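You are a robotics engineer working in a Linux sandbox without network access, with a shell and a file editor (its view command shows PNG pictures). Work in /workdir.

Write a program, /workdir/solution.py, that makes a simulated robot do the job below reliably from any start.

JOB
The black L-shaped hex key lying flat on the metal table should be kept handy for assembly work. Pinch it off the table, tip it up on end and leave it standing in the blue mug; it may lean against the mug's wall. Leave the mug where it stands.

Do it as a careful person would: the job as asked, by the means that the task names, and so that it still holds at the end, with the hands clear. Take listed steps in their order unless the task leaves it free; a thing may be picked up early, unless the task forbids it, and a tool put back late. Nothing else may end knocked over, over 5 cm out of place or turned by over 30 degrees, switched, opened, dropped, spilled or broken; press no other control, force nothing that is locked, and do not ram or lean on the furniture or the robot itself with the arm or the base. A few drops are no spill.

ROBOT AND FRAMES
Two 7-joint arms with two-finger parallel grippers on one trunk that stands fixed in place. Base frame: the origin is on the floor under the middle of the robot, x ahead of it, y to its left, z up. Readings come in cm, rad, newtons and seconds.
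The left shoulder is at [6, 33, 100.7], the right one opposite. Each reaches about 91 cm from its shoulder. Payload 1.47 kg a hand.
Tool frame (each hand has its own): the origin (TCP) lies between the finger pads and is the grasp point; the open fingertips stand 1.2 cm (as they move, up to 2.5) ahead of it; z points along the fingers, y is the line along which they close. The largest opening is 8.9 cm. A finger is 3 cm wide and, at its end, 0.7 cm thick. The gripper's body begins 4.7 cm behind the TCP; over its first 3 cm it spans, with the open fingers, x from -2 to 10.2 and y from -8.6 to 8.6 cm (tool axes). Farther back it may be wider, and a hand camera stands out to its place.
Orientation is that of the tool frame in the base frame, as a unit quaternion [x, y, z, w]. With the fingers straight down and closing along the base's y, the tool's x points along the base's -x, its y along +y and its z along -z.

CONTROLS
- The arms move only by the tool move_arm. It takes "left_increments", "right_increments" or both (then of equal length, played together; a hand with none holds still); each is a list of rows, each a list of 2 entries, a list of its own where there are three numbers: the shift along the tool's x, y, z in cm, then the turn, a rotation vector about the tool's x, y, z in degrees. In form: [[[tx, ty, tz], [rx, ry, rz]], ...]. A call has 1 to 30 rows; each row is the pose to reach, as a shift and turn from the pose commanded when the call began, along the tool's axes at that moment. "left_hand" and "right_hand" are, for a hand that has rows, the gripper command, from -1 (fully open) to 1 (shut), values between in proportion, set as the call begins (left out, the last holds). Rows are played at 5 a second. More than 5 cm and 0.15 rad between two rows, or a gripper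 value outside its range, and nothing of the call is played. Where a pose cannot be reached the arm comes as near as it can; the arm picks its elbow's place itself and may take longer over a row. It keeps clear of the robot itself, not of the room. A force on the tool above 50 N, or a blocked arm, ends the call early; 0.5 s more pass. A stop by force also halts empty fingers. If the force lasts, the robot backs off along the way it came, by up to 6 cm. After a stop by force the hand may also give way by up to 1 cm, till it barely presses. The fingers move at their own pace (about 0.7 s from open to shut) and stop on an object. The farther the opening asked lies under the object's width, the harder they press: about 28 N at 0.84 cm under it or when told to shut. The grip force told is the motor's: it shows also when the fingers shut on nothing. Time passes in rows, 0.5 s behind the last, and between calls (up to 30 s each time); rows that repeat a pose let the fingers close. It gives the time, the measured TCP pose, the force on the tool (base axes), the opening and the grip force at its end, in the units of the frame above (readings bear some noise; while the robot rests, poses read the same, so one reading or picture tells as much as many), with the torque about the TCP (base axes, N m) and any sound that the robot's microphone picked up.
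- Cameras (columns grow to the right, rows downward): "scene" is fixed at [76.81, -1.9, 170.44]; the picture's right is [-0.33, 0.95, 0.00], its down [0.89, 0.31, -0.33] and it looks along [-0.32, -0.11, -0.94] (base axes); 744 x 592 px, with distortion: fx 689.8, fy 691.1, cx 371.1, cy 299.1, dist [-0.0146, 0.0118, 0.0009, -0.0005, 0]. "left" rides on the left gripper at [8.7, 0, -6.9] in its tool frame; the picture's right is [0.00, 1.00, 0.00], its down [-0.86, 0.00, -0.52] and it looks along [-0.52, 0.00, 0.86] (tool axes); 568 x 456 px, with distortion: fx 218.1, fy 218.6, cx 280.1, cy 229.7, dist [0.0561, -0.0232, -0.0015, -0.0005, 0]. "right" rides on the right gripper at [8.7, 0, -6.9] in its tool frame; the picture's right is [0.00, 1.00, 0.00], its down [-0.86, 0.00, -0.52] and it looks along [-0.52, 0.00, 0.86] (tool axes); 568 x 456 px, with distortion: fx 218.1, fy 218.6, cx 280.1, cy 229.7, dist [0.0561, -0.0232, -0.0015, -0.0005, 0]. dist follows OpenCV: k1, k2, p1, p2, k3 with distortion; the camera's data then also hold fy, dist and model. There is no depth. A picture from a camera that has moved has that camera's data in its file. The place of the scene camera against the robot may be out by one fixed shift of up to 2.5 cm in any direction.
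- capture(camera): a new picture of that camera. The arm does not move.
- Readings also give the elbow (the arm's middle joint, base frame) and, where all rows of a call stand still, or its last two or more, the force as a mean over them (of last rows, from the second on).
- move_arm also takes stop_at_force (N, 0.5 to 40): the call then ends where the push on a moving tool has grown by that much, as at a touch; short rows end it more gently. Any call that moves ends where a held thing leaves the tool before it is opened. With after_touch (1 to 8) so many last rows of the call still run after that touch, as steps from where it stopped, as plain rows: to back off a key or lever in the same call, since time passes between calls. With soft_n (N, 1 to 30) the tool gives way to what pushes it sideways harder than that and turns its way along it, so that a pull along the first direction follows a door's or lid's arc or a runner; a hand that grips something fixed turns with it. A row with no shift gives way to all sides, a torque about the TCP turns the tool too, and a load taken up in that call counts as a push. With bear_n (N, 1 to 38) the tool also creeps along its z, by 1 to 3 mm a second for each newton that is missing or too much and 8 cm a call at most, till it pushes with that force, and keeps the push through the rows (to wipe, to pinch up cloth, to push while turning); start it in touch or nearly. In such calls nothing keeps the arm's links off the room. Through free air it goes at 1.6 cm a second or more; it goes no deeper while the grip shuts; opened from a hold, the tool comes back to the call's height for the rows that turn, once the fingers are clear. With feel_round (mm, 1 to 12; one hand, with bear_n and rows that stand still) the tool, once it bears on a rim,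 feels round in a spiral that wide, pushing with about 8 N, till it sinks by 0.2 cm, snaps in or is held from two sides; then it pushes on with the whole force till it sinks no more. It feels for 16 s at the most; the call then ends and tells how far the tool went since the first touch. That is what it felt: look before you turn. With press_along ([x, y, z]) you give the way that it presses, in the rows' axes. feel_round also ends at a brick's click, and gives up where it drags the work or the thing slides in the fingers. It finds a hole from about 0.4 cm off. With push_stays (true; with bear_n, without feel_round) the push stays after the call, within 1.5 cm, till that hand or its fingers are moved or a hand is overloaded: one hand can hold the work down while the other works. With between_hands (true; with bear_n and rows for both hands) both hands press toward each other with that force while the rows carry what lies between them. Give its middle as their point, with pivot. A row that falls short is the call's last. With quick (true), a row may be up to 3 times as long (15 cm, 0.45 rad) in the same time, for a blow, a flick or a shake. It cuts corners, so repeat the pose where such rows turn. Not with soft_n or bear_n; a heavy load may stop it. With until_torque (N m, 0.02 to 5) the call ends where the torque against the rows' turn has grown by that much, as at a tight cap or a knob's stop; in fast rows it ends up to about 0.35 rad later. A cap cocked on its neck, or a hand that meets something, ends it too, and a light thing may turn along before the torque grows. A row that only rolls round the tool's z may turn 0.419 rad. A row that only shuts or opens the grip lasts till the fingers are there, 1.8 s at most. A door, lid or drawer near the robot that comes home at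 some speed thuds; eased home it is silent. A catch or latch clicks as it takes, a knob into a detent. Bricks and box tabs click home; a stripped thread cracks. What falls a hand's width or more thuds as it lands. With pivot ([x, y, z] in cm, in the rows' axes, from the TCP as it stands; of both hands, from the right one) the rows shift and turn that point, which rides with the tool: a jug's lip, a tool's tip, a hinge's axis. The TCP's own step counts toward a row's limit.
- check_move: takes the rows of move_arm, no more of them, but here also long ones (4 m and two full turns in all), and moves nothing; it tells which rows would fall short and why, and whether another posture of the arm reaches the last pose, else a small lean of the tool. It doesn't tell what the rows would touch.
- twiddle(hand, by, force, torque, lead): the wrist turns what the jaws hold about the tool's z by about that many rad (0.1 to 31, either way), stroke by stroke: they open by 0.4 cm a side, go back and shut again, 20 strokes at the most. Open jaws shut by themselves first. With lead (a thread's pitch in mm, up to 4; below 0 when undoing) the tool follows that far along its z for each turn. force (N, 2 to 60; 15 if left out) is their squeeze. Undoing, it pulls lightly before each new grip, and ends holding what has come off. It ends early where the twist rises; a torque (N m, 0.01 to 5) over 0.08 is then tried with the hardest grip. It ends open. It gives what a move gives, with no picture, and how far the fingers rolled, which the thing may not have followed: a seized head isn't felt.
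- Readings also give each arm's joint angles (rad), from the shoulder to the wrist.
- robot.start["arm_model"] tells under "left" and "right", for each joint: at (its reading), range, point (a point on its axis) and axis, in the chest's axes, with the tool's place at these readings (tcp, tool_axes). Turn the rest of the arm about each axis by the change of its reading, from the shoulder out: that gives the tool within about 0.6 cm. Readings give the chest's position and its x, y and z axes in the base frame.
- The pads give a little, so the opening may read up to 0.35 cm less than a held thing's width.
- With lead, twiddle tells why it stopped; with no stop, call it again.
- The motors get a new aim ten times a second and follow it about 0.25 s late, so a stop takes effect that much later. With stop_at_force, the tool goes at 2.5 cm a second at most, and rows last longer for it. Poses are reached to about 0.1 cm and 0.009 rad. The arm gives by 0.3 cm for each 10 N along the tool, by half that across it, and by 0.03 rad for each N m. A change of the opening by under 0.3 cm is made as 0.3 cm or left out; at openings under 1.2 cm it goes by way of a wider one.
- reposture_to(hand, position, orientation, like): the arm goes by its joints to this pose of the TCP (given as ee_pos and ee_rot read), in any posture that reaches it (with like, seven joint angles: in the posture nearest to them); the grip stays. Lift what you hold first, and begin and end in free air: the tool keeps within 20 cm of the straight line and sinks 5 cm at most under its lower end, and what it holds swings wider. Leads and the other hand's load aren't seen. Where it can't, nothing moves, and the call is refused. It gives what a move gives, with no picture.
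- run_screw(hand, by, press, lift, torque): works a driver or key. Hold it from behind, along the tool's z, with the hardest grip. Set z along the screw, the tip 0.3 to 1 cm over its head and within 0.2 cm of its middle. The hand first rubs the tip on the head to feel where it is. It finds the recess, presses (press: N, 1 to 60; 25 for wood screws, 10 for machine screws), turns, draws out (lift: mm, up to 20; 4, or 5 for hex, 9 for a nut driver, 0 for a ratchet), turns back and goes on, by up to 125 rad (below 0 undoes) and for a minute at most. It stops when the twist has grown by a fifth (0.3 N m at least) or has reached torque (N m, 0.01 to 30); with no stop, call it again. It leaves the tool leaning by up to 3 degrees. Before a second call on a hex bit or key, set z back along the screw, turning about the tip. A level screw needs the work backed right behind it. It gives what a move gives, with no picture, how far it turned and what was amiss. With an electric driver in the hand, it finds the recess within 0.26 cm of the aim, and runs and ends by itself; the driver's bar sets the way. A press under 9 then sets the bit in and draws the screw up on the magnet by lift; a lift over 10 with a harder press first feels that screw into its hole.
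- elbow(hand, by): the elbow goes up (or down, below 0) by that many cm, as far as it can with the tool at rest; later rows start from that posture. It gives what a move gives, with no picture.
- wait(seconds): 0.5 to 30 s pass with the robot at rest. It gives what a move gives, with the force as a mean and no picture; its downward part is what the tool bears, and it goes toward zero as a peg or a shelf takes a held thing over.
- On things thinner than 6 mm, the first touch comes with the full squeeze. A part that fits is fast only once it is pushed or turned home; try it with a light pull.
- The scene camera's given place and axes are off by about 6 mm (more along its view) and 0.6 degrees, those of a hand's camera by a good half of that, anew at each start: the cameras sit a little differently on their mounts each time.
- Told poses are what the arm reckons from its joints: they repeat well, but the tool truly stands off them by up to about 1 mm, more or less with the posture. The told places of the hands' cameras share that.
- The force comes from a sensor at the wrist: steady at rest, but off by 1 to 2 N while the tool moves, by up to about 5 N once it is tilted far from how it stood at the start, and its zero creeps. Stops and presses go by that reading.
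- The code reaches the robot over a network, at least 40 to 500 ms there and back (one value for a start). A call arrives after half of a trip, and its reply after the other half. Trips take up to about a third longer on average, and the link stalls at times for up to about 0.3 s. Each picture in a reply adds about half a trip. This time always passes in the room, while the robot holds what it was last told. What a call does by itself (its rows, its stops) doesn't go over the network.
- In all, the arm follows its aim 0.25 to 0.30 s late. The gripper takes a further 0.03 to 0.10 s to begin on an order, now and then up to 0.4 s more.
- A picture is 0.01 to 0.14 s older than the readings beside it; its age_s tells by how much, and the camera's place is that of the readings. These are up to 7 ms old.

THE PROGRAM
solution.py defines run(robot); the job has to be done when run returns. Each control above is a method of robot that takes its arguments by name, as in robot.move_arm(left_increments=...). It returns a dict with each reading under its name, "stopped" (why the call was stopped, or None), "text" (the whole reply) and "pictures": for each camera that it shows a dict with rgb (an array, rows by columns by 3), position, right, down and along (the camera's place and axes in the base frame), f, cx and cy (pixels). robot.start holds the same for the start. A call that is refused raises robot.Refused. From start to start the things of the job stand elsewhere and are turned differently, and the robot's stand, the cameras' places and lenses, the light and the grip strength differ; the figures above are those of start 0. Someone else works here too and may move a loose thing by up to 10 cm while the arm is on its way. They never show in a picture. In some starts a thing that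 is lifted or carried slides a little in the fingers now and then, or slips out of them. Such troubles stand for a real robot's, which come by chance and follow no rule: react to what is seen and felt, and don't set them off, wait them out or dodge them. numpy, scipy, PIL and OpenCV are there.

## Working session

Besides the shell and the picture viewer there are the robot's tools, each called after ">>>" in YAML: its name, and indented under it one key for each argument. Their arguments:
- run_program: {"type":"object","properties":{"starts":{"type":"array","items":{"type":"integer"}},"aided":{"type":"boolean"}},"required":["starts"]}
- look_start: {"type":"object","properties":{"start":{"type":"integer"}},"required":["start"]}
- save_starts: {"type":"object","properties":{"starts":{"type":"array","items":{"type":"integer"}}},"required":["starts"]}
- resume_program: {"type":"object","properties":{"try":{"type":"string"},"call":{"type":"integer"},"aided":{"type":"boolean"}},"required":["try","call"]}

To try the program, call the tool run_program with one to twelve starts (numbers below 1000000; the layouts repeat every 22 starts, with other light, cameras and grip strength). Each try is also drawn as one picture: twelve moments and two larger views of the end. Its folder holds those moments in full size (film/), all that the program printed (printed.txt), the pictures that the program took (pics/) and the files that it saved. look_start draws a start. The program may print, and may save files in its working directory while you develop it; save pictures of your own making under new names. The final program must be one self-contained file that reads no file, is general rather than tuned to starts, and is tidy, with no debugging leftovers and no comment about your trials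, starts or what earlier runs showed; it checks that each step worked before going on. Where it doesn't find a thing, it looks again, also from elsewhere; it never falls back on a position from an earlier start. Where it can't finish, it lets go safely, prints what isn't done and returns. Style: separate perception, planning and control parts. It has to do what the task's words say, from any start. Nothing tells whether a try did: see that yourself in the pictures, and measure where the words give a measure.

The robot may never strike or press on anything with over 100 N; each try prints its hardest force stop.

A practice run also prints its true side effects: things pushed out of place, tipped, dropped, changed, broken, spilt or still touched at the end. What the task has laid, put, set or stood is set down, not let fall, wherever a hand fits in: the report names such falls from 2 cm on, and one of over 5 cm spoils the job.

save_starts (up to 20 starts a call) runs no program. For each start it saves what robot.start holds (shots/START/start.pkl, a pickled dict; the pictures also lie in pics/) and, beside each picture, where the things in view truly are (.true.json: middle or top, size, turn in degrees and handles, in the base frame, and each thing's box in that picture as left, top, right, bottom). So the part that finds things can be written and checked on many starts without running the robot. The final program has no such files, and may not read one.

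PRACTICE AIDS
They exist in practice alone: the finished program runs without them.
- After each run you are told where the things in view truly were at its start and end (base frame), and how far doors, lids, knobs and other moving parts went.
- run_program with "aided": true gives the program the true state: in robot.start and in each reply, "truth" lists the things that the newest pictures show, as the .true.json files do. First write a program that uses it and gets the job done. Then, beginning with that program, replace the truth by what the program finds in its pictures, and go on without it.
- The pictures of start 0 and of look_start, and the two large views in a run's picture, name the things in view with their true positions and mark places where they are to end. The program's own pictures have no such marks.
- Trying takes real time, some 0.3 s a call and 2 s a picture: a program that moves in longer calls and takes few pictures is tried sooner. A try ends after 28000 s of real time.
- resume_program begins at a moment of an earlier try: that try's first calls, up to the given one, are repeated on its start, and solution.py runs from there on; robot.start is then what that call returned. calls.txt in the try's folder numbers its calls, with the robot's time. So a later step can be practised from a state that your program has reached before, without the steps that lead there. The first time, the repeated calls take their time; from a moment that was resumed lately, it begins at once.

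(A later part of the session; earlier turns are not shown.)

```bash
cd /workdir; cat dev/p1_geometry.py dev/p2_perception.py
```

```text
"""Pinch the hex key off the table, tip it up and stand it in the blue mug.

The key is pinched near the tip of its long arm with the hand leaning along it. Turning the
hand then hangs the key upright, short leg down, and it is lowered until it touches the mug's
floor. Where no arm can both pinch it that way and reach the mug, the key is first laid down
at a free spot from which one can.

Units are cm and rad; places are in the base frame unless said otherwise.
"""
from dataclasses import dataclass, replace

import cv2
import numpy as np
from scipy import ndimage, optimize
from scipy.spatial.transform import Rotation

# ======================================================================================
# Dimensions and geometry
# ======================================================================================

ATTEMPTS = 10
SIDES = ("left", "right")
UP = np.array([0.0, 0.0, 1.0])

TABLE_HEIGHT = 85.0                     # nominal; felt with the fingertips at each pinch
CLUTTER_HEIGHT = 14.0                   # assumed for whatever else stands on the table

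KEY_LONG, KEY_SHORT = 9.17, 3.27        # along the axis, from each end to the other leg's axis
KEY_BEND, KEY_RADIUS = 0.9, 0.32
MUG_HEIGHT, MUG_FLOOR = 9.5, 0.7
MUG_INNER, MUG_GLAZE, MUG_OUTER = 3.55, 3.74, 3.9   # the white inside ends at MUG_GLAZE
MUG_HANDLE = 7.8                        # how far the handle stands out from the mug's axis

FULL_OPENING, PINCH_OPENING, RELEASE_OPENING = 8.9, 2.4, 1.7
PAD_CORNER = np.array([-1.55, 0.0, 2.55])           # lowest point of a leaning pinch (tool frame)
WRIST_BACK, WRIST_OFFSET, ARM_LENGTH = 24.7, 7.6, 64.9


def heading(angle):
    """Level unit vector(s) with that azimuth."""
    angle = np.asarray(angle, float)
    return np.stack([np.cos(angle), np.sin(angle), np.zeros_like(angle)], axis=-1)


def azimuth(vector):
    return np.arctan2(vector[..., 1], vector[..., 0])


def wrap(angle):
    return (angle + np.pi) % (2 * np.pi) - np.pi


def length(vector):
    return np.linalg.norm(vector, axis=-1)


def unit(vector):
    return vector / np.maximum(length(vector)[..., None], 1e-9)


def turn(rotation_vector):
    return Rotation.from_rotvec(np.asarray(rotation_vector, float)).as_matrix()


@dataclass(frozen=True)
class Pose:
    """Origin and axes (as columns) of a frame, such as a tool's."""
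    place: np.ndarray
    axes: np.ndarray

    def to_base(self, points):
        return points @ self.axes.T + self.place

    def to_tool(self, points):
        return (points - self.place) @ self.axes

    def shifted(self, shift):
        return Pose(self.place + shift, self.axes)

    def carrying(self, held):
        """The pose in the base frame of a frame that is given in this one."""
        return Pose(self.to_base(held.place), self.axes @ held.axes)


def finger_edges(opening):
    """Points along the edges of both fingers and their links, one finger after the other (tool frame)."""
    lines = [((-1.6, 0.7, 2.55), (1.6, 0.7, 2.55))]
    for x in (-1, 1):
        lines += [((1.6 * x, 0.0, 2.55), (1.6 * x, 0.0, -2.3)), ((1.6 * x, 0.7, 2.55), (1.6 * x, 0.7, -2.3)),
                  ((0.75 * x, 1.5, 1.2), (0.75 * x, 1.5, -2.0)), ((1.3 * x, 2.0, -2.0), (1.3 * x, 5.0, -3.7)),
                  ((2.0 * x, 0.0, -4.7), (2.0 * x, 4.0, -4.7))]
    finger = np.vstack([np.linspace(a, b, 12) for a, b in lines]) + [0.0, opening / 2, 0.0]
    return np.vstack([finger, finger * [1, -1, 1]])


def key_outline_axis(step=0.4):
    """Points and tangents of the key's axis from tip to toe, in the key's own frame.

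    That frame has its origin at the tip, x along the long arm and y along the short leg.
    """
    straight = np.arange(0.0, KEY_LONG - KEY_BEND, step)
    bend = np.linspace(0.0, np.pi / 2, 5)
    leg = np.linspace(KEY_BEND, KEY_SHORT, 8)[1:]
    points = np.vstack([
        np.outer(straight, [1, 0, 0]),
        [KEY_LONG - KEY_BEND, KEY_BEND, 0] + KEY_BEND * heading(bend - np.pi / 2),
        [KEY_LONG, 0, 0] + np.outer(leg, [0, 1, 0])])
    tangents = heading(np.concatenate([np.zeros(len(straight)), bend, np.full(len(leg), np.pi / 2)]))
    return points, tangents


KEY_AXIS, KEY_TANGENTS = key_outline_axis()


@dataclass(frozen=True)
class FlatKey:
    """A key (or an array of keys) lying on the table."""
    middle: np.ndarray      # of the long arm's axis
    yaw: float              # from the tip toward the bend
    hand: int               # +1: the short leg points to the left of that

    def point(self, along, across=0.0):
        return (self.middle + (along - KEY_LONG / 2) * heading(self.yaw)
                + across * self.hand * heading(self.yaw + np.pi / 2))

    def pose(self):
        x, y = heading(self.yaw), self.hand * heading(self.yaw + np.pi / 2)
        return Pose(self.point(0.0), np.column_stack([x, y, np.cross(x, y)]))


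# ======================================================================================
# Perception
# ======================================================================================

class View:
    """A picture with its camera, whose place is corrected by a shift."""

    def __init__(self, picture, shift=0.0):
        self.picture = picture
        self.place = np.asarray(picture["position"], float) + shift
        self.axes = np.array([picture[name] for name in ("right", "down", "along")], float).T
        self.rgb = np.asarray(picture["rgb"], np.float32)[:, :, :3]
        self.shown = np.zeros(self.rgb.shape[:2], np.float32)       # 1 where a pixel counts
        self.shown[2:-2, 2:-2] = 1.0
        red, blue = self.rgb[..., 0], self.rgb[..., 2]
        self.light = self.rgb.max(axis=2)
        self.blue = np.clip((blue - red) / (blue + red + 40.0), 0.0, 1.0)

    def project(self, points):
        """Pixels (column, row) of points; those behind or far beside the camera fall outside."""
        local = (points - self.place) @ self.axes
        depth = np.maximum(local[..., 2], 1e-3)
        x, y = local[..., 0] / depth, local[..., 1] / depth
        k1, k2, p1, p2, k3 = self.picture.get("dist", np.zeros(5))
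        r2 = np.minimum(x * x + y * y, 3.0)
        radial = 1 + r2 * (k1 + r2 * (k2 + r2 * k3))
        u = x * radial + 2 * p1 * x * y + p2 * (r2 + 2 * x * x)
        v = y * radial + 2 * p2 * x * y + p1 * (r2 + 2 * y * y)
        pixels = np.stack([self.picture["f"] * u + self.picture["cx"],
                           self.picture.get("fy", self.picture["f"]) * v + self.picture["cy"]], axis=-1)
        return np.clip(pixels, -1e4, 1e4)

    @staticmethod
    def at_pixels(channel, pixels):
        return ndimage.map_coordinates(channel, [pixels[..., 1], pixels[..., 0]], order=1)

    def sample(self, channel, points):
        return self.at_pixels(channel, self.project(points))

    def shows(self, points):
        return self.sample(self.shown, points) > 0.99

    def cover(self, points):
        """The pixels that the convex hull of these points covers."""
        hull = cv2.convexHull(self.project(points).round().astype(np.int32))
        return cv2.fillConvexPoly(np.zeros_like(self.light), hull, 1.0)


class Grid:
    """A level raster over the arms' working area; the first index runs along x."""
    LOW, HIGH = np.array([35.0, -85.0]), np.array([110.0, 85.0])

    def __init__(self, cell):
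        self.cell = cell
        self.x, self.y = (np.arange(low, high, cell) for low, high in zip(self.LOW, self.HIGH))

    def points(self, height):
        x, y = np.meshgrid(self.x, self.y, indexing="ij")
        return np.stack([x, y, np.full_like(x, height)], axis=-1)

    def look_up(self, raster, points):
        index = np.rint((points[..., :2] - self.LOW) / self.cell).astype(int)
        return raster[np.clip(index[..., 0], 0, len(self.x) - 1), np.clip(index[..., 1], 0, len(self.y) - 1)]

    def disk(self, diameter):
        size = int(diameter / self.cell) | 1
        return cv2.getStructuringElement(cv2.MORPH_ELLIPSE, (size, size))


def find_edges(view, channel, pixels, normals, span):
    """Nearest strong rise of the channel along each normal: its offset (px) and its height."""
    steps = np.arange(-span - 1.5, span + 1.51, 0.25)
    lines = pixels[:, None] + steps[:, None] * normals[:, None]
    profile = view.at_pixels(channel, lines)
    slope = ndimage.gaussian_filter1d(profile, 3.0, axis=1, order=1, mode="nearest") * 4.0
    best = np.argmax(slope * np.exp(-0.5 * (steps / (1.5 * span)) ** 2) * (abs(steps) <= span), axis=1)
    near = abs(steps - steps[best][:, None]) <= 1.5
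    peak = slope[np.arange(len(best)), best]
    weight = np.maximum(slope - 0.5 * peak[:, None], 0.0) * near
    offset = (weight * steps).sum(axis=1) / np.maximum(weight.sum(axis=1), 1e-9)
    clear = np.where(near, view.at_pixels(view.shown, lines), 1.0).min(axis=1) > 0.99
    return offset, np.where(clear, np.maximum(peak, 0.0), 0.0)


def dark_inside(view, points, outward):
    """How clearly the picture is darker inside an outline than outside it, for one outline or an array."""
    level = np.log(view.light + 20.0)
    step = view.sample(level, points + 0.15 * outward) - view.sample(level, points - 0.15 * outward)
    return (np.clip(step, -0.5, 0.5) * view.shows(points)).mean(axis=-1)


def fit_outline(targets, start, spread, full_rise, spans):
    """Fit parameters so that model outlines lie on rising edges of pictures.

    `targets` lists (view, channel, outline), where outline(parameters) gives points, outward
    directions and weights. `spread` is how far each parameter may be expected to stray from
    `start`, `full_rise` the slope of an edge that counts fully, and `spans` how far (px) to
    search in each round. Returns the parameters and the share of the outline that was matched.
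    """
    start, spread = np.append(start, 0.0), np.append(spread, 0.4)     # last: how blur widens the outline (px)
    values = start
    for span in spans:
        found = []
        for view, channel, outline in targets:
            points, outward, weights = outline(values[:-1])
            pixels = view.project(points)
            normals = unit(view.project(points + 0.02 * outward) - pixels)
            offset, rise = find_edges(view, channel, pixels, normals, span)
            found.append((pixels + offset[:, None] * normals, normals,
                          weights * np.minimum(rise / full_rise, 1.0), weights * view.shows(points)))
        trust, possible = (np.concatenate([edges[i] for edges in found]) for i in (2, 3))

        def misses(trial, found=found):
            return np.concatenate([((view.project(outline(trial[:-1])[0]) - edges) * normals).sum(axis=1) + trial[-1]
                                   for (view, _, outline), (edges, normals, _, _) in zip(targets, found)])

        def residuals(step, base=values, trust=trust, soft=max(0.25 * span, 0.6), misses=misses):
            miss = misses(base + step * spread)
            robust = np.sign(miss) * soft * np.sqrt(np.log1p((miss / soft) ** 2))
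            return np.concatenate([trust * robust, (base - start) / spread + step])

        values = values + spread * optimize.least_squares(residuals, np.zeros(len(values)), max_nfev=15).x
    matched = trust[abs(misses(values)) < 1.0].sum() / max(possible.sum(), 1e-9)
    return values[:-1], matched


# ---- the key -------------------------------------------------------------------------

def key_silhouette(pose, eye, size=1.0):
    """Points, outward directions and weights of the key's outline as seen from `eye`."""
    axis, tangents = pose.to_base(KEY_AXIS * size), KEY_TANGENTS @ pose.axes.T
    beside = unit(np.cross(tangents, axis - eye))
    points = [axis[1:-1] + sign * KEY_RADIUS * beside[1:-1] for sign in (1, -1)]
    outward = [sign * beside[1:-1] for sign in (1, -1)]
    for end, sign in ((0, -1), (-1, 1)):
        onward, ray = sign * tangents[end], unit(axis[end] - eye)
        over_face = -np.sign(onward @ ray) * unit(ray - onward * (onward @ ray))
        points.append(axis[end] + 0.9 * KEY_RADIUS * over_face + np.outer([-0.1, 0, 0.1], beside[end]))
        outward.append(np.tile(onward, (3, 1)))
    points, outward = np.vstack(points), np.vstack(outward)
    weights = np.ones(len(points))
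    weights[-6:] = 2.0
    return points, outward, weights


def edge_contrast(view, points):
    """The slope that a black thing's edge has at least, before the background at those points."""
    return 0.12 * max(np.percentile(view.sample(view.light, points), 70), 50.0)


def spot_key(view, table_height):
    """Best match of a thin black L on a light ground: the key and the match's score (0 to 1)."""
    grid = Grid(0.2)
    cells = grid.points(table_height + KEY_RADIUS)
    shown, light = view.shows(cells), view.sample(view.light, cells)
    ground = cv2.morphologyEx(light * shown, cv2.MORPH_CLOSE, grid.disk(1.7))
    dark = np.where(shown & (ground > 55), 1 - light / np.maximum(ground, 1.0), 0.0)
    bare = np.where(shown & (ground > 55), np.clip(1.6 - 2 * dark, 0, 1), 0.0)
    dark = np.clip(1.5 * dark - 0.15, 0, 1)
    middles = cells[(dark > 0.5) & (dark >= ndimage.maximum_filter(dark, 3) - 0.15)]
    if not len(middles):
        return None, 0.0

    along = np.linspace(0.4, KEY_LONG - KEY_BEND, 10)
    across = np.array([1.2, 2.0, 2.8])
    parts = [(dark, [(u, 0.0) for u in along]),
             (dark, [(KEY_LONG, v) for v in across]),
             (bare, [(u, v) for u in along[:-1:2] for v in (-1.1, 1.1)]
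              + [(KEY_LONG + u, 2.2) for u in (-1.1, 1.1)]),
             (bare, [(-1.0, 0.0), (KEY_LONG + 1.1, 0.0), (KEY_LONG, KEY_SHORT + 1.0), (KEY_LONG, -1.1)])]
    best, best_score = None, 0.0
    for yaw in np.radians(np.arange(-180, 180, 4.0)):
        line = middles[:, None] + np.outer([-3.0, -1.5, 1.5, 3.0], heading(yaw))
        places = middles[grid.look_up(dark, line).mean(axis=1) > 0.4]
        for hand in (1, -1) if len(places) else ():
            keys = FlatKey(places, yaw, hand)
            score = np.prod([np.mean([grid.look_up(raster, keys.point(*spot)) for spot in spots], axis=0)
                             for raster, spots in parts], axis=0)
            if score.max() > best_score:
                best, best_score = FlatKey(places[score.argmax()], yaw, hand), score.max()
    return best, best_score


def measure_key(view, guess):
    """Refine a lying key's place and yaw on its outline. Also gives the share matched."""
    def as_key(values):
        return FlatKey(np.array([values[0], values[1], guess.middle[2]]), values[2], guess.hand)

    def outline(values):
        key = as_key(values)
        pose = key.pose().shifted((1 - values[3]) * KEY_LONG / 2 * heading(key.yaw))
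        return key_silhouette(pose, view.place, values[3])

    around = np.array([guess.point(u, v) for u in range(10) for v in (-1.2, 1.2)])
    values, matched = fit_outline([(view, view.light, outline)], [*guess.middle[:2], guess.yaw, 1.0],
                                  [1.0, 1.0, 0.2, 0.04], edge_contrast(view, around), (5, 3, 2))
    return as_key(values), matched


def find_key(view, table_height):
    """The key lying on the table, or None if the picture does not show it."""
    guess, score = spot_key(view, table_height)
    if score < 0.5:
        return None
    key, matched = measure_key(view, guess)
    return key if matched > 0.8 else None


def track_key(view, guess):
    """The key at about the place guessed, even if partly hidden; None if it is not there."""
    points, outward, _ = key_silhouette(guess.pose(), view.place)
    steps = np.arange(-1.5, 1.51, 0.1)
    shifts = np.stack(np.meshgrid(steps, steps, [0.0]), axis=-1).reshape(-1, 3)
    score = dark_inside(view, points + shifts[:, None], outward) - 0.01 * length(shifts)
    key, matched = measure_key(view, replace(guess, middle=guess.middle + shifts[score.argmax()]))
    return key if score.max() > 0.12 and matched > 0.7 else None


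# ---- the mug -------------------------------------------------------------------------

def spot_mug(view, table_height):
    """Up to three places where a white round opening seems to have blue around it, the best first."""
    grid = Grid(0.25)
    cells = grid.points(table_height + MUG_HEIGHT)
    pixels = view.project(cells)
    blue, white = (view.at_pixels(channel * view.shown, pixels) for channel in (view.blue, view.rgb[..., 0]))
    middles = cells[(blue < 0.25) & (ndimage.distance_transform_edt(blue < 0.3) * grid.cell < MUG_HANDLE - 2.5)]
    spokes = heading(np.linspace(0, 2 * np.pi, 28, endpoint=False))

    def ring(raster, *radii):
        return np.max([grid.look_up(raster, middles[:, None] + radius * spokes) for radius in radii], axis=0)

    step = np.clip((ring(blue, 3.9, 4.15) - ring(blue, 3.3)) / 0.25, 0, 1)
    lining = np.clip(ring(white, 3.35, 3.6) / 90.0, 0, 1)
    neutral = np.clip(1.5 - ring(blue, 1.5, 2.8) / 0.16, 0, 1)
    score = (np.sqrt(step) * lining).mean(axis=1) * lining.mean(axis=1) * neutral.mean(axis=1) ** 2
    places = []
    while len(places) < 3 and score.max(initial=0.0) > 0.27:
        places.append(middles[score.argmax()])
        score[length(middles - places[-1]) < 2.5] = 0.0
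    return places


def measure_mug(view, guess):
    """Refine the middle of the mug's rim on the outline of its blue glaze. Also gives the share matched."""
    spokes = heading(np.linspace(0, 2 * np.pi, 72, endpoint=False))
    to_eye = (view.place - guess) * [1, 1, 0]
    points, inward = [MUG_GLAZE * spokes], [spokes]
    weights = [np.where(spokes @ to_eye > MUG_OUTER, 1.0, 0.3)]      # at the far side, hardly any blue shows
    if length(to_eye) > 2 * MUG_OUTER:
        for sign in (1, -1):
            flank = heading(azimuth(to_eye) + sign * np.arccos(MUG_OUTER / length(to_eye)))
            points.append(MUG_OUTER * flank - np.outer(np.linspace(1.0, MUG_HEIGHT - 2.0, 12), UP))
            inward.append(np.tile(-flank, (12, 1)))
            weights.append(np.full(12, 0.6))
    points, inward, weights = np.vstack(points), np.vstack(inward), np.concatenate(weights)

    def outline(values):
        return np.append(values, guess[2]) + points, inward, weights

    values, matched = fit_outline([(view, view.blue, outline)], guess[:2], [1.0, 1.0], 0.04, (5, 3, 2))
    return np.append(values, guess[2]), matched


def find_mug(view, table_height):
    """The middle of the mug's rim, or None if the picture does not show it."""
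    fits = [measure_mug(view, guess) for guess in spot_mug(view, table_height)]
    rim, matched = max(fits, key=lambda fit: fit[1], default=(None, 0.0))
    return rim if matched > 0.42 else None


def key_stands_in_mug(view, rim):
    """Whether a black bar shows inside the mug, placed like the upper half of a key that leans on its wall."""
    reach, steps = MUG_INNER - KEY_RADIUS, np.arange(-3.0, 3.1, 0.5)
    heels = np.stack(np.meshgrid(steps, steps, [MUG_FLOOR + KEY_RADIUS - MUG_HEIGHT]), axis=-1).reshape(-1, 1, 3)
    heels = heels[length(heels[:, 0, :2]) < reach]
    tops = np.vstack([radius * heading(np.linspace(0, 2 * np.pi, 72)) for radius in (reach - 0.4, reach)])
    run = (tops - heels) * [1, 1, 0]
    upward = unit(run + np.sqrt(KEY_LONG ** 2 - length(run) ** 2)[..., None] * UP)[..., None, :]
    bars = rim + heels[..., None, :] + (KEY_LONG - np.arange(0.3, 4.6, 0.4))[:, None] * upward

    rays = view.place - bars
    at_rim = bars + rays * ((rim[2] - bars[..., 2]) / rays[..., 2])[..., None]
    seen = (length(at_rim - rim) < MUG_INNER) & view.shows(bars)
    across = np.cross(upward, unit(rays))
    wall = np.minimum(*(view.sample(view.light, bars + offset * unit(across)) for offset in (-0.65, 0.65)))
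    darkness = 1.0 - (view.sample(view.light, bars) + 15.0) / (wall + 15.0)
    shown = 0.4 * length(across) * seen         # how long each piece of a bar appears
    return ((darkness * shown).sum(axis=-1) / np.maximum(shown.sum(axis=-1), 1.5)).max() > 0.48
```

```bash
cd /workdir; cat dev/p2b_table.py dev/p2c_hand.py dev/p3_planning.py
```

```text
# ---- the table -----------------------------------------------------------------------

class Tabletop:
    """What one picture tells about the table: where it is bare and where things stand."""

    def __init__(self, view, key, rim):
        self.grid = grid = Grid(0.35)
        cells = grid.points(key.middle[2] - KEY_RADIUS)
        pixels, shown = view.project(cells), view.shows(cells)
        bare = self._bare(view, pixels, shown, key)

        # The mug is accounted for by itself, so what it hides is neither bare nor cluttered.
        ring = rim + (MUG_HANDLE + 1.0) * heading(np.linspace(0, 2 * np.pi, 16))
        mug = view.at_pixels(view.cover(np.vstack([ring, ring - MUG_HEIGHT * UP])), pixels) > 0

        # The table begins at a straight edge that faces the robot, and ends where that edge ends.
        rows = bare.any(axis=0) & (abs(grid.y - key.middle[1]) < abs(rim[1] - key.middle[1]) + 10.0)
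        front = np.percentile(grid.x[bare.argmax(axis=0)[rows]], 60) if rows.any() else np.inf
        front = min(front, key.middle[0], rim[0])
        behind, well_behind = (grid.x > front)[:, None], (grid.x > front + 3.0)[:, None]
        along_edge = ((bare | mug) & behind & ~well_behind).any(axis=0) | (abs(grid.y - key.middle[1]) < 5.0)
        stretches, _ = ndimage.label(along_edge)
        stretch = stretches == stretches[abs(grid.y - key.middle[1]).argmin()]

        self._room = ndimage.distance_transform_edt(bare & behind & stretch) * grid.cell
        self._to_things = ndimage.distance_transform_edt(bare | mug | ~well_behind | ~shown) * grid.cell
        self._to_unseen = ndimage.distance_transform_edt(shown | ~well_behind) * grid.cell
        self.shift = np.zeros(3)        # from the picture's places to the true ones

    def _bare(self, view, pixels, shown, key):
        """Cells of even colour that hang together with the table around the key."""
        grid = self.grid
        colours = np.stack([view.at_pixels(cv2.GaussianBlur(view.rgb[..., i], (0, 0), 1.0), pixels)
                            for i in range(3)], axis=-1)
        even = cv2.morphologyEx(colours, cv2.MORPH_CLOSE, grid.disk(1.8))       # wipes out slots and key
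        black = (colours.max(axis=-1) < 0.5 * even.max(axis=-1)) & (length(grid.points(key.middle[2]) - key.middle) > 7)
        level = np.log(cv2.GaussianBlur(even, (0, 0), 0.7) + 10.0)
        around = np.array([key.point(u, v) for u in range(10) for v in (-1.5, 1.5)])
        against = level - np.median(grid.look_up(level, around), axis=0)
        steep = cv2.morphologyEx(level.mean(axis=-1), cv2.MORPH_GRADIENT, grid.disk(1.2))
        plain = (shown & ~black & (steep < 0.16)
                 & (np.ptp(against, axis=-1) < 0.1) & (against.mean(axis=-1) > -0.55))
        labels, _ = ndimage.label(cv2.morphologyEx(plain.astype(np.uint8), cv2.MORPH_OPEN, grid.disk(2.5)))
        seeds = grid.look_up(labels, around)
        bare = np.isin(labels, seeds[seeds > 0]).astype(np.uint8)
        return cv2.morphologyEx(bare, cv2.MORPH_CLOSE, grid.disk(2.5)) > 0

    def room(self, points):
        """How far the bare table reaches around each point."""
        return self.grid.look_up(self._room, points - self.shift)

    def distance_to_clutter(self, points):
        """Level distance to the nearest thing; what the picture leaves out counts as a bit farther."""
        points = points - self.shift
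        return np.minimum(self.grid.look_up(self._to_things, points), self.grid.look_up(self._to_unseen, points) + 3.0)

    def avoid(self, point):
        """Take note that the table is not bare at this point."""
        self._room = np.minimum(self._room, length((self.grid.points(0.0) + self.shift - point)[..., :2]))


# ---- the hand and what it holds --------------------------------------------------------

def finger_silhouette():
    """Points and outward directions of the fingers' outline at the pinch opening (tool frame)."""
    lines = [((1.5, 0.28, 2.3), (1.5, 0.5, 2.3), (0, 0, 1), 4),
             ((1.5, 0.7, 2.15), (1.5, 0.7, 1.2), (0, 1, 0), 6),
             ((0.77, 0.9, 1.3), (0.77, 1.15, 1.3), (0, 0, 1), 4),
             ((0.77, 1.37, 1.1), (0.77, 1.37, -0.7), (0, 1, 0), 8),
             ((1.2, 0.03, 2.3), (-1.3, 0.03, 2.3), (0, -1, 0), 8),
             ((-1.5, 0.03, 2.0), (-1.5, 0.03, -0.4), (0, -1, 0), 6)]
    points = np.vstack([np.linspace(a, b, count) for a, b, _, count in lines]) + [0.0, PINCH_OPENING / 2, 0.0]
    outward = np.vstack([np.tile(direction, (count, 1)) for _, _, direction, count in lines])
    return np.vstack([points, points * [1, -1, 1]]), np.vstack([outward, outward * [1, -1, 1]])


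def measure_camera_shift(picture, tool):
    """How far a hand's camera sits from its told place (tool frame), going by where its fingers appear.

    Gives None where the fingers do not stand out against the background.
    """
    view = View(picture)
    points, outward = finger_silhouette()
    outward = outward @ tool.axes.T
    steps = np.arange(-1.5, 1.51, 0.1)
    shifts = np.stack(np.meshgrid(steps, steps, steps[::3]), axis=-1).reshape(-1, 3)
    guess = shifts[dark_inside(view, tool.to_base(points - shifts[:, None]), outward).argmax()]

    def outline(shift):
        return tool.to_base(points - shift), outward, np.ones(len(points))

    contrast = edge_contrast(view, outline(guess)[0] + 0.3 * outward)
    shift, matched = fit_outline([(view, view.light, outline)], guess, [0.6] * 3, contrast, (4, 3, 2))
    return shift if matched > 0.6 else None


def hand_view(picture, tool, camera_shift, opening):
    """The view of a hand's camera with the hand itself masked out."""
    view = View(picture, tool.axes @ camera_shift)
    for finger in np.split(finger_edges(opening), 2):
        for part in (finger[finger[:, 2] > -2.4], finger[finger[:, 2] < -1.0]):
            view.shown *= 1.0 - view.cover(tool.to_base(part))
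    view.shown[int(view.project(tool.to_base(np.array([0.0, 0.0, -3.0])))[1]):] = 0.0
    return view


def measure_held_key(view, tool, held):
    """The key's frame in the tool frame, which may have slid and swung from `held`; None if it is not seen."""
    axis = held.to_base(KEY_AXIS)
    gripped = length(axis - PAD_CORNER).argmin()
    pivot, tangent = axis[gripped], held.axes @ KEY_TANGENTS[gripped]

    def moved(slide, swing, roll=0.0, skew=0.0, aside=0.0):
        across = np.array([0.0, 1.0, 0.0])
        rotation = turn(swing * across + skew * np.cross(tangent, across)) @ turn(roll * tangent)
        return Pose(pivot + aside * across + rotation @ (held.place - pivot + slide * tangent), rotation @ held.axes)

    def outline(values):
        return key_silhouette(tool.carrying(moved(*values)), view.place)

    guesses = np.array([(slide, swing, roll) for slide in np.arange(-1.6, 1.7, 0.2)
                        for swing in np.arange(-0.9, 0.91, 0.06) for roll in (-0.5, 0.0, 0.5)])
    outlines = [outline(guess) for guess in guesses]
    score = dark_inside(view, *(np.array([parts[i] for parts in outlines]) for i in (0, 1)))
    guess = guesses[(score - 0.01 * abs(guesses) @ [1.0, 3.0, 2.0]).argmax()]
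    points, outward, _ = outline(guess)
    values, matched = fit_outline([(view, view.light, outline)], [*guess, 0.0, 0.0], [0.5, 0.1, 0.3, 0.03, 0.1],
                                  edge_contrast(view, points + 0.3 * outward), (5, 3, 2))
    return moved(*values) if matched > 0.55 else None


# ======================================================================================
# Planning
# ======================================================================================

@dataclass
class World:
    """What is known at the moment."""
    shoulders: dict
    table_height: float = TABLE_HEIGHT
    table: Tabletop = None
    key: FlatKey = None
    rim: np.ndarray = None      # middle of the mug's rim


# Balls (x, y, z, radius; tool frame) that enclose the hand, its camera and the wrist.
HAND_BALLS = np.array([
    [0, 0, 1.0, 2.3], [0, 0, -1.5, 2.9], [0, 4.2, -4.3, 2.2], [0, -4.2, -4.3, 2.2],
    [0, 2, -7.5, 3.6], [0, -2, -7.5, 3.6], [0, 0, -12, 5.3], [-4.4, 0, -11.3, 3.0],
    [9, 0, -8.4, 3.2], [0, 0, -17.5, 5.5], [0, 0, -24.7, 6.0]])
FOREARM_RADIUS = 6.0
HOVER = 14.0                # height of the fingertips over the table before they come down


def leaning_axes(camera_side, pitch):
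    """Tool axes with the camera toward an azimuth and the fingers pitched that way from straight down."""
    level = heading(camera_side)
    x, z = np.cos(pitch) * level + np.sin(pitch) * UP, np.sin(pitch) * level - np.cos(pitch) * UP
    return np.stack([x, np.cross(z, x), z], axis=-1)


def lean_and_twist(axes):
    """Split tool axes into a swing from straight down (a level vector) and the camera's azimuth before it."""
    z = axes[:, 2]
    lean = unit(z * [1, 1, 0]) * np.arctan2(np.hypot(z[0], z[1]), -z[2])
    return lean, azimuth(turn(np.cross(UP, lean)) @ axes[:, 0])


def swung_axes(lean, twist):
    return turn(np.cross(lean, UP)) @ leaning_axes(twist, 0.0)


def wrist_place(shoulder, pose):
    """Where the forearm ends when the arm is least stretched, for a pose or an array of poses."""
    z = pose.axes[..., 2]
    on_axis = pose.place - WRIST_BACK * z
    to_shoulder = shoulder - on_axis
    return on_axis + WRIST_OFFSET * unit(to_shoulder - (to_shoulder * z).sum(axis=-1, keepdims=True) * z)


def slack(shoulder, pose):
    """How much of the arm's length is left over."""
    return ARM_LENGTH - length(wrist_place(shoulder, pose) - shoulder)


def within_reach(shoulder, pose, spare=1.5):
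    """The pose, drawn toward the shoulder on the level if the arm would be too stretched."""
    for _ in range(60):
        if slack(shoulder, pose) >= spare:
            break
        pose = pose.shifted(0.25 * unit((shoulder - pose.place) * [1, 1, 0]))
    return pose


def clearances(world, side, pose, balls=HAND_BALLS):
    """Least gaps from hand and forearm to the mug, the other things and the table."""
    wrist = wrist_place(world.shoulders[side], pose)
    forearm = np.stack([wrist, wrist + 9.0 * unit(world.shoulders[side] - wrist)], axis=-2)
    hand = pose.place[..., None, :] + np.einsum("...ij,nj->...ni", pose.axes, balls[:, :3])
    middles, radii = np.concatenate([hand, forearm], axis=-2), np.append(balls[:, 3], [FOREARM_RADIUS] * 2)
    height = middles[..., 2] - world.table_height

    def gap(level_distance, top):
        return (np.hypot(np.maximum(level_distance, 0), np.maximum(height - top, 0)) - radii).min(axis=-1)

    if world.table is None:
        return (gap(0.0, CLUTTER_HEIGHT),) * 3
    from_axis = length((middles - world.rim)[..., :2])
    to_mug = np.minimum(gap(from_axis - MUG_OUTER, MUG_HEIGHT), gap(from_axis - MUG_HANDLE, MUG_HEIGHT - 1.0) + 1.0)
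    return to_mug, gap(world.table.distance_to_clutter(middles), CLUTTER_HEIGHT), gap(0.0, 0.0)


def shortfall(value, wanted, least=-np.inf):
    """Cost of a value below what is wanted: 1 at zero, and infinite below the least that will do."""
    return np.where(value < least, np.inf, (np.maximum(wanted - value, 0.0) / wanted) ** 2)


# ---- pinching the key off the table ----------------------------------------------------

@dataclass(frozen=True)
class Pinch:
    """A way to hold a lying key: the hand leans along one leg and has it in the pads' lower corners."""
    side: str
    along: float        # where those corners touch the table, in the key's frame
    across: float
    facing: float       # of the camera's side, from the long arm toward the short leg
    pitch: float

    @property
    def at_tip(self):
        return self.along < KEY_LONG / 3

    def pose(self, key):
        axes = leaning_axes(key.yaw + key.hand * self.facing, self.pitch)
        return Pose(key.point(self.along, self.across) - KEY_RADIUS * UP - axes @ PAD_CORNER, axes)

    def key_in_hand(self, hand):
        """The key's frame in the tool frame while it is held like this."""
        key = FlatKey(np.zeros(3), 0.0, hand)
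        tool, lying = self.pose(key), key.pose()
        return Pose(tool.to_tool(lying.place), tool.axes.T @ lying.axes)

    def cost(self, world, key):
        shoulder, pose = world.shoulders[self.side], self.pose(key)
        to_mug, to_clutter, _ = clearances(world, self.side, pose)
        wrist_turn = abs(wrap(key.yaw + key.hand * self.facing - azimuth(pose.place - shoulder)))
        return (8 * shortfall(slack(shoulder, pose), 5.0, 1.0) + 8 * shortfall(to_mug, 4.0, 0.3)
                + 4 * shortfall(to_clutter, 3.0) + shortfall(np.pi - wrist_turn, 1.2, 0.3)
                + ((self.pitch - np.radians(33)) / np.radians(25)) ** 2 + (0.7 if self.across else 0.0))


TIP_PINCHES = [Pinch(side, along, 0.0, 0.0, pitch) for side in SIDES for along in (1.1, 1.6, 2.1)
               for pitch in np.radians([25, 30, 35, 40, 45])]
CARRYING_PINCHES = (
    [Pinch(side, along, 0.0, facing, pitch) for side in SIDES for along, facing in ((5.3, 0.0), (6.3, np.pi))
     for pitch in np.radians([15, 25, 35, 45])]
    + [Pinch(side, KEY_LONG, 2.1, facing, pitch) for side in SIDES for facing in (np.pi / 2, -np.pi / 2)
       for pitch in np.radians([30, 40, 50])])


# ---- standing it in the mug ------------------------------------------------------------

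@dataclass(frozen=True)
class Insertion:
    gate: Pose          # of the tool with the key's foot just above the rim
    seated: Pose        # with the foot on the mug's floor
    cost: float


def stance(held, top, foot):
    """Tool pose that stands the held key on the floor, leaning away from the hand.

    It is given about the middle of the rim, with x pointing from the hand to the far wall. `top` and
    `foot` tell how far beyond the mug's axis the two ends of the long arm are. Also returns the gaps
    that the fingers and the key's foot leave to the mug.
    """
    long_arm = held.axes[:, 0]
    toe_side = np.sign(held.axes[1, 1])
    beside = unit(np.array([0.0, 1.0, 0.0]) - long_arm * long_arm[1])
    in_tool = np.column_stack([long_arm, beside, np.cross(long_arm, beside)])

    heel = np.array([foot, -1.1 * toe_side, 0.0])
    tip = np.array([top, -0.25 * toe_side, np.sqrt(KEY_LONG ** 2 - (top - foot) ** 2)])
    down = unit(heel - tip)
    beside = unit(np.array([0.0, 1.0, 0.0]) - down * down[1])
    axes = np.column_stack([down, beside, np.cross(down, beside)]) @ in_tool.T
    pose = Pose(heel - axes @ held.to_base(np.array([KEY_LONG, 0.0, 0.0])), axes)
    key = pose.to_base(held.to_base(KEY_AXIS))
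    pose = pose.shifted((MUG_FLOOR - MUG_HEIGHT + KEY_RADIUS - key[:, 2].min()) * UP)

    fingers = pose.to_base(finger_edges(RELEASE_OPENING))
    inward, above = MUG_INNER - length(fingers[:, :2]), fingers[:, 2]
    finger_gap = np.where((inward > 0) & (above > 0), np.hypot(inward, above), np.maximum(inward, above)).min()
    return pose, finger_gap, MUG_INNER - KEY_RADIUS - length(key[-12:, :2]).max()


def plan_insertion(world, side, held):
    """The best way for this arm to stand the key, held so, in the mug; None if there is none."""
    shoulder, best = world.shoulders[side], None
    swings = np.radians([sign * angle for angle in (12, 20, 30, 45, 60, 80) for sign in (1, -1)])
    frames = Rotation.from_euler("z", azimuth(world.rim - shoulder) + swings).as_matrix()
    heel = held.to_base(np.array([KEY_LONG, 0.0, 0.0]))
    for top in (1.8, 2.2, 2.6):
        for foot in (-0.6, 0.0, 0.6, 1.2):
            local, finger_gap, foot_gap = stance(held, top, foot)
            seated = Pose(world.rim + frames @ local.place, frames @ local.axes)
            cost = (6 * shortfall(finger_gap, 0.8, -0.1) + 6 * shortfall(foot_gap, 1.0, 0.3)
                    + 6 * shortfall(top - foot, 1.7) + ((top - foot - 2.0) / 2.0) ** 2 + (abs(swings) - 0.6) ** 2
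                    + 8 * shortfall(slack(shoulder, seated), 4.0, 0.5)
                    + 2 * shortfall(clearances(world, side, seated, HAND_BALLS[2:])[1], 3.0))
            for uprighting in np.radians([0, 8, 16]):       # brings the wrist nearer at the gate
                axes = turn([0.0, -uprighting, 0.0]) @ local.axes
                place = local.to_base(heel) - axes @ heel + (MUG_HEIGHT - MUG_FLOOR + 1.6) * UP
                gate = Pose(world.rim + frames @ place, frames @ axes)
                total = cost + 8 * shortfall(slack(shoulder, gate), 3.0, 0.5) + 2 * uprighting
                i = total.argmin()
                if total[i] < (best.cost if best else np.inf):
                    best = Insertion(Pose(gate.place[i], gate.axes[i]), Pose(seated.place[i], seated.axes[i]), total[i])
    return best


# ---- the order of steps ----------------------------------------------------------------

class Planner:
    """Chooses the pinch, and where to lay the key down first if that leads to a better one."""
    LAYING_DOWN = 5.0       # cost of each time

    def __init__(self, world, shunned=()):
        self.world, self.hand = world, world.key.hand
        self.carrying = [pinch for pinch in CARRYING_PINCHES if pinch not in shunned]
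        self.finishing = {}
        for pinch in TIP_PINCHES:
            insertion = pinch not in shunned and plan_insertion(world, pinch.side, pinch.key_in_hand(self.hand))
            if insertion:
                self.finishing[pinch] = insertion.cost + 1.5 * (2.1 - pinch.along) ** 2

        # Candidate spots, and what it costs from each to get the job done.
        places = Grid(2.5).points(world.table_height + KEY_RADIUS).reshape(-1, 3)
        places = places[world.table.room(places) > 3.0]
        yaws = np.radians(np.arange(-180, 180, 15))
        self.spots = FlatKey(np.repeat(places, len(yaws), axis=0), np.tile(yaws, len(places)), self.hand)
        ends = [self.spots.point(*end) for end in ((0.0, 0.0), (KEY_LONG, 0.0), (KEY_LONG, KEY_SHORT))]
        self.spot_cost = (
            10 * shortfall(np.min([world.table.room(end) for end in ends], axis=0), 8.0, 2.5)
            + 10 * shortfall(np.min([length((end - world.rim)[:, :2]) for end in ends], axis=0), 18.0, 10.0))
        self.holding = {pinch: pinch.cost(world, self.spots) for pinch in self.carrying}
        direct = np.full(len(self.spot_cost), np.inf)
        for pinch, cost in self.finishing.items():
            direct = np.minimum(direct, cost + pinch.cost(world, self.spots))
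        self.to_go = direct
        for cost in self.holding.values():
            onward = np.min(cost + self.spot_cost + direct, initial=np.inf)
            self.to_go = np.minimum(self.to_go, cost + self.LAYING_DOWN + onward)

    def best_spot(self, pinch, start):
        """Where to lay down a key that is held so, and the cost from there on; no spot if none will do."""
        holding = self.holding[pinch] if pinch in self.holding else pinch.cost(self.world, self.spots)
        cost = holding + self.spot_cost + self.to_go + 0.02 * length(self.spots.middle - start)
        if not np.isfinite(cost).any():
            return None, np.inf
        i = cost.argmin()
        return FlatKey(self.spots.middle[i], self.spots.yaw[i], self.hand), cost[i]

    def best_pinch(self, favourite=None):
        """The pinch to take next (None if there is none); it stays with a favourite that is about as good."""
        key = self.world.key
        onward = {pinch: self.LAYING_DOWN + self.best_spot(pinch, key.middle)[1] for pinch in self.carrying}
        costs = {pinch: cost + pinch.cost(self.world, key) - (1.5 if pinch == favourite else 0.0)
                 for pinch, cost in {**onward, **self.finishing}.items()}
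        pinch = min(costs, key=costs.get, default=None)
        return pinch if pinch and np.isfinite(costs[pinch]) else None


# ---- paths -----------------------------------------------------------------------------

def eased(count):
    """Shares of the way after each of so many rows, starting and ending gently."""
    share = np.arange(1, count + 1) / count
    return share - 0.6 * np.sin(2 * np.pi * share) / (2 * np.pi)


def straight_path(start, goal, step):
    """Poses from start to goal along a line, about `step` apart."""
    shift, rotation = goal.place - start.place, Rotation.from_matrix(goal.axes @ start.axes.T).as_rotvec()
    count = int(max(length(shift) / step, length(rotation) / min(0.08, 0.04 * step))) + 1
    return [Pose(start.place + share * shift, turn(share * rotation) @ start.axes)
            for share in np.arange(1, count + 1) / count]


def sweeping_path(shoulder, start, goal):
    """Poses from start to goal that turn the wrist the way which keeps its last joint in range."""
    ends = []
    for pose in (start, goal):
        lean, twist = lean_and_twist(pose.axes)
        outward = azimuth(pose.place - shoulder)
        ends.append(np.concatenate([pose.place, lean, [outward + wrap(twist - outward)]]))
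    change = ends[1] - ends[0]
    count = int(max(length(change[:3]) / 2.4, (length(change[3:6]) + abs(change[6])) / 0.085)) + 1
    spare = min(1.5, slack(shoulder, start), slack(shoulder, goal)) - 0.01
    rows = ends[0] + eased(count)[:, None] * change
    return [within_reach(shoulder, Pose(row[:3], swung_axes(row[3:6], row[6])), spare) for row in rows]


def raised(shoulder, pose, level):
    """The pose with its TCP lifted to that level, as far out as the arm then reaches."""
    return pose if pose.place[2] >= level else within_reach(shoulder, pose.shifted((level - pose.place[2]) * UP))


def route(world, side, start, goal, held=None):
    """Poses from start to goal, by way of the lowest level that clears the things, wherever the mug may be."""
    shoulder, balls = world.shoulders[side], HAND_BALLS
    if held is not None:
        balls = np.vstack([balls, np.insert(held.to_base(KEY_AXIS[::4]), 3, 0.8, axis=1)])
    low = min(start.place[2], goal.place[2])
    for level in low + np.arange(0.0, 28.0, 2.0):
        over_start, over_goal = raised(shoulder, start, level), raised(shoulder, goal, level)
        middle = sweeping_path(shoulder, over_start, over_goal)
        poses = Pose(np.array([pose.place for pose in middle]), np.array([pose.axes for pose in middle]))
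        _, to_clutter, to_table = clearances(world, side, poses, balls)
        if to_clutter.min() > 2.0 and to_table.min() > MUG_HEIGHT + 1.0:
            break
    rise = [] if over_start is start else straight_path(start, over_start, 2.0)
    sink = [] if over_goal is goal else straight_path(over_goal, goal, 1.5)
    return rise + middle + sink


def hover_pose(shoulder, pose, back=0.0):
    """High over a pinch, and drawn back from it so far that the fingers leave the view free."""
    return within_reach(shoulder, pose.shifted(HOVER * UP - back * unit(pose.axes[:, 0] * [1, 1, 0])))


def rest_pose(shoulder):
    """Beside the table and out of the scene camera's way."""
    outward = np.sign(shoulder[1])
    return Pose(shoulder + 40.0 * heading(0.6 * outward) + 15.0 * UP, leaning_axes(-0.3 * outward, 0.0))


def search_poses(world, side):
    """Poses from which a hand's camera overlooks its half of the table."""
    shoulder = world.shoulders[side]
    return [Pose((shoulder + 58.0 * heading(angle)) * [1, 1, 0] + (world.table_height + 24.0) * UP,
                 leaning_axes(angle, 0.75)) for angle in (0.0, -0.45 * np.sign(shoulder[1]))]


def poses_over_mug(world, side, start):
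    """Poses from which a hand's camera looks into the mug from three sides, the nearest to `start` first."""
    shoulder = world.shoulders[side]
    outward = azimuth(world.rim - shoulder)
    sense = np.copysign(1.0, wrap(lean_and_twist(start.axes)[1] - outward))
    lean = np.interp(length((world.rim - shoulder)[:2]), [65.0, 87.0], [0.25, 0.6]) * heading(outward)
    return [within_reach(shoulder, Pose(world.rim - 15.0 * axes[:, 2], axes))
            for axes in (swung_axes(lean, outward + sense * twist) for twist in (2.6, 1.2, -1.0))]
```

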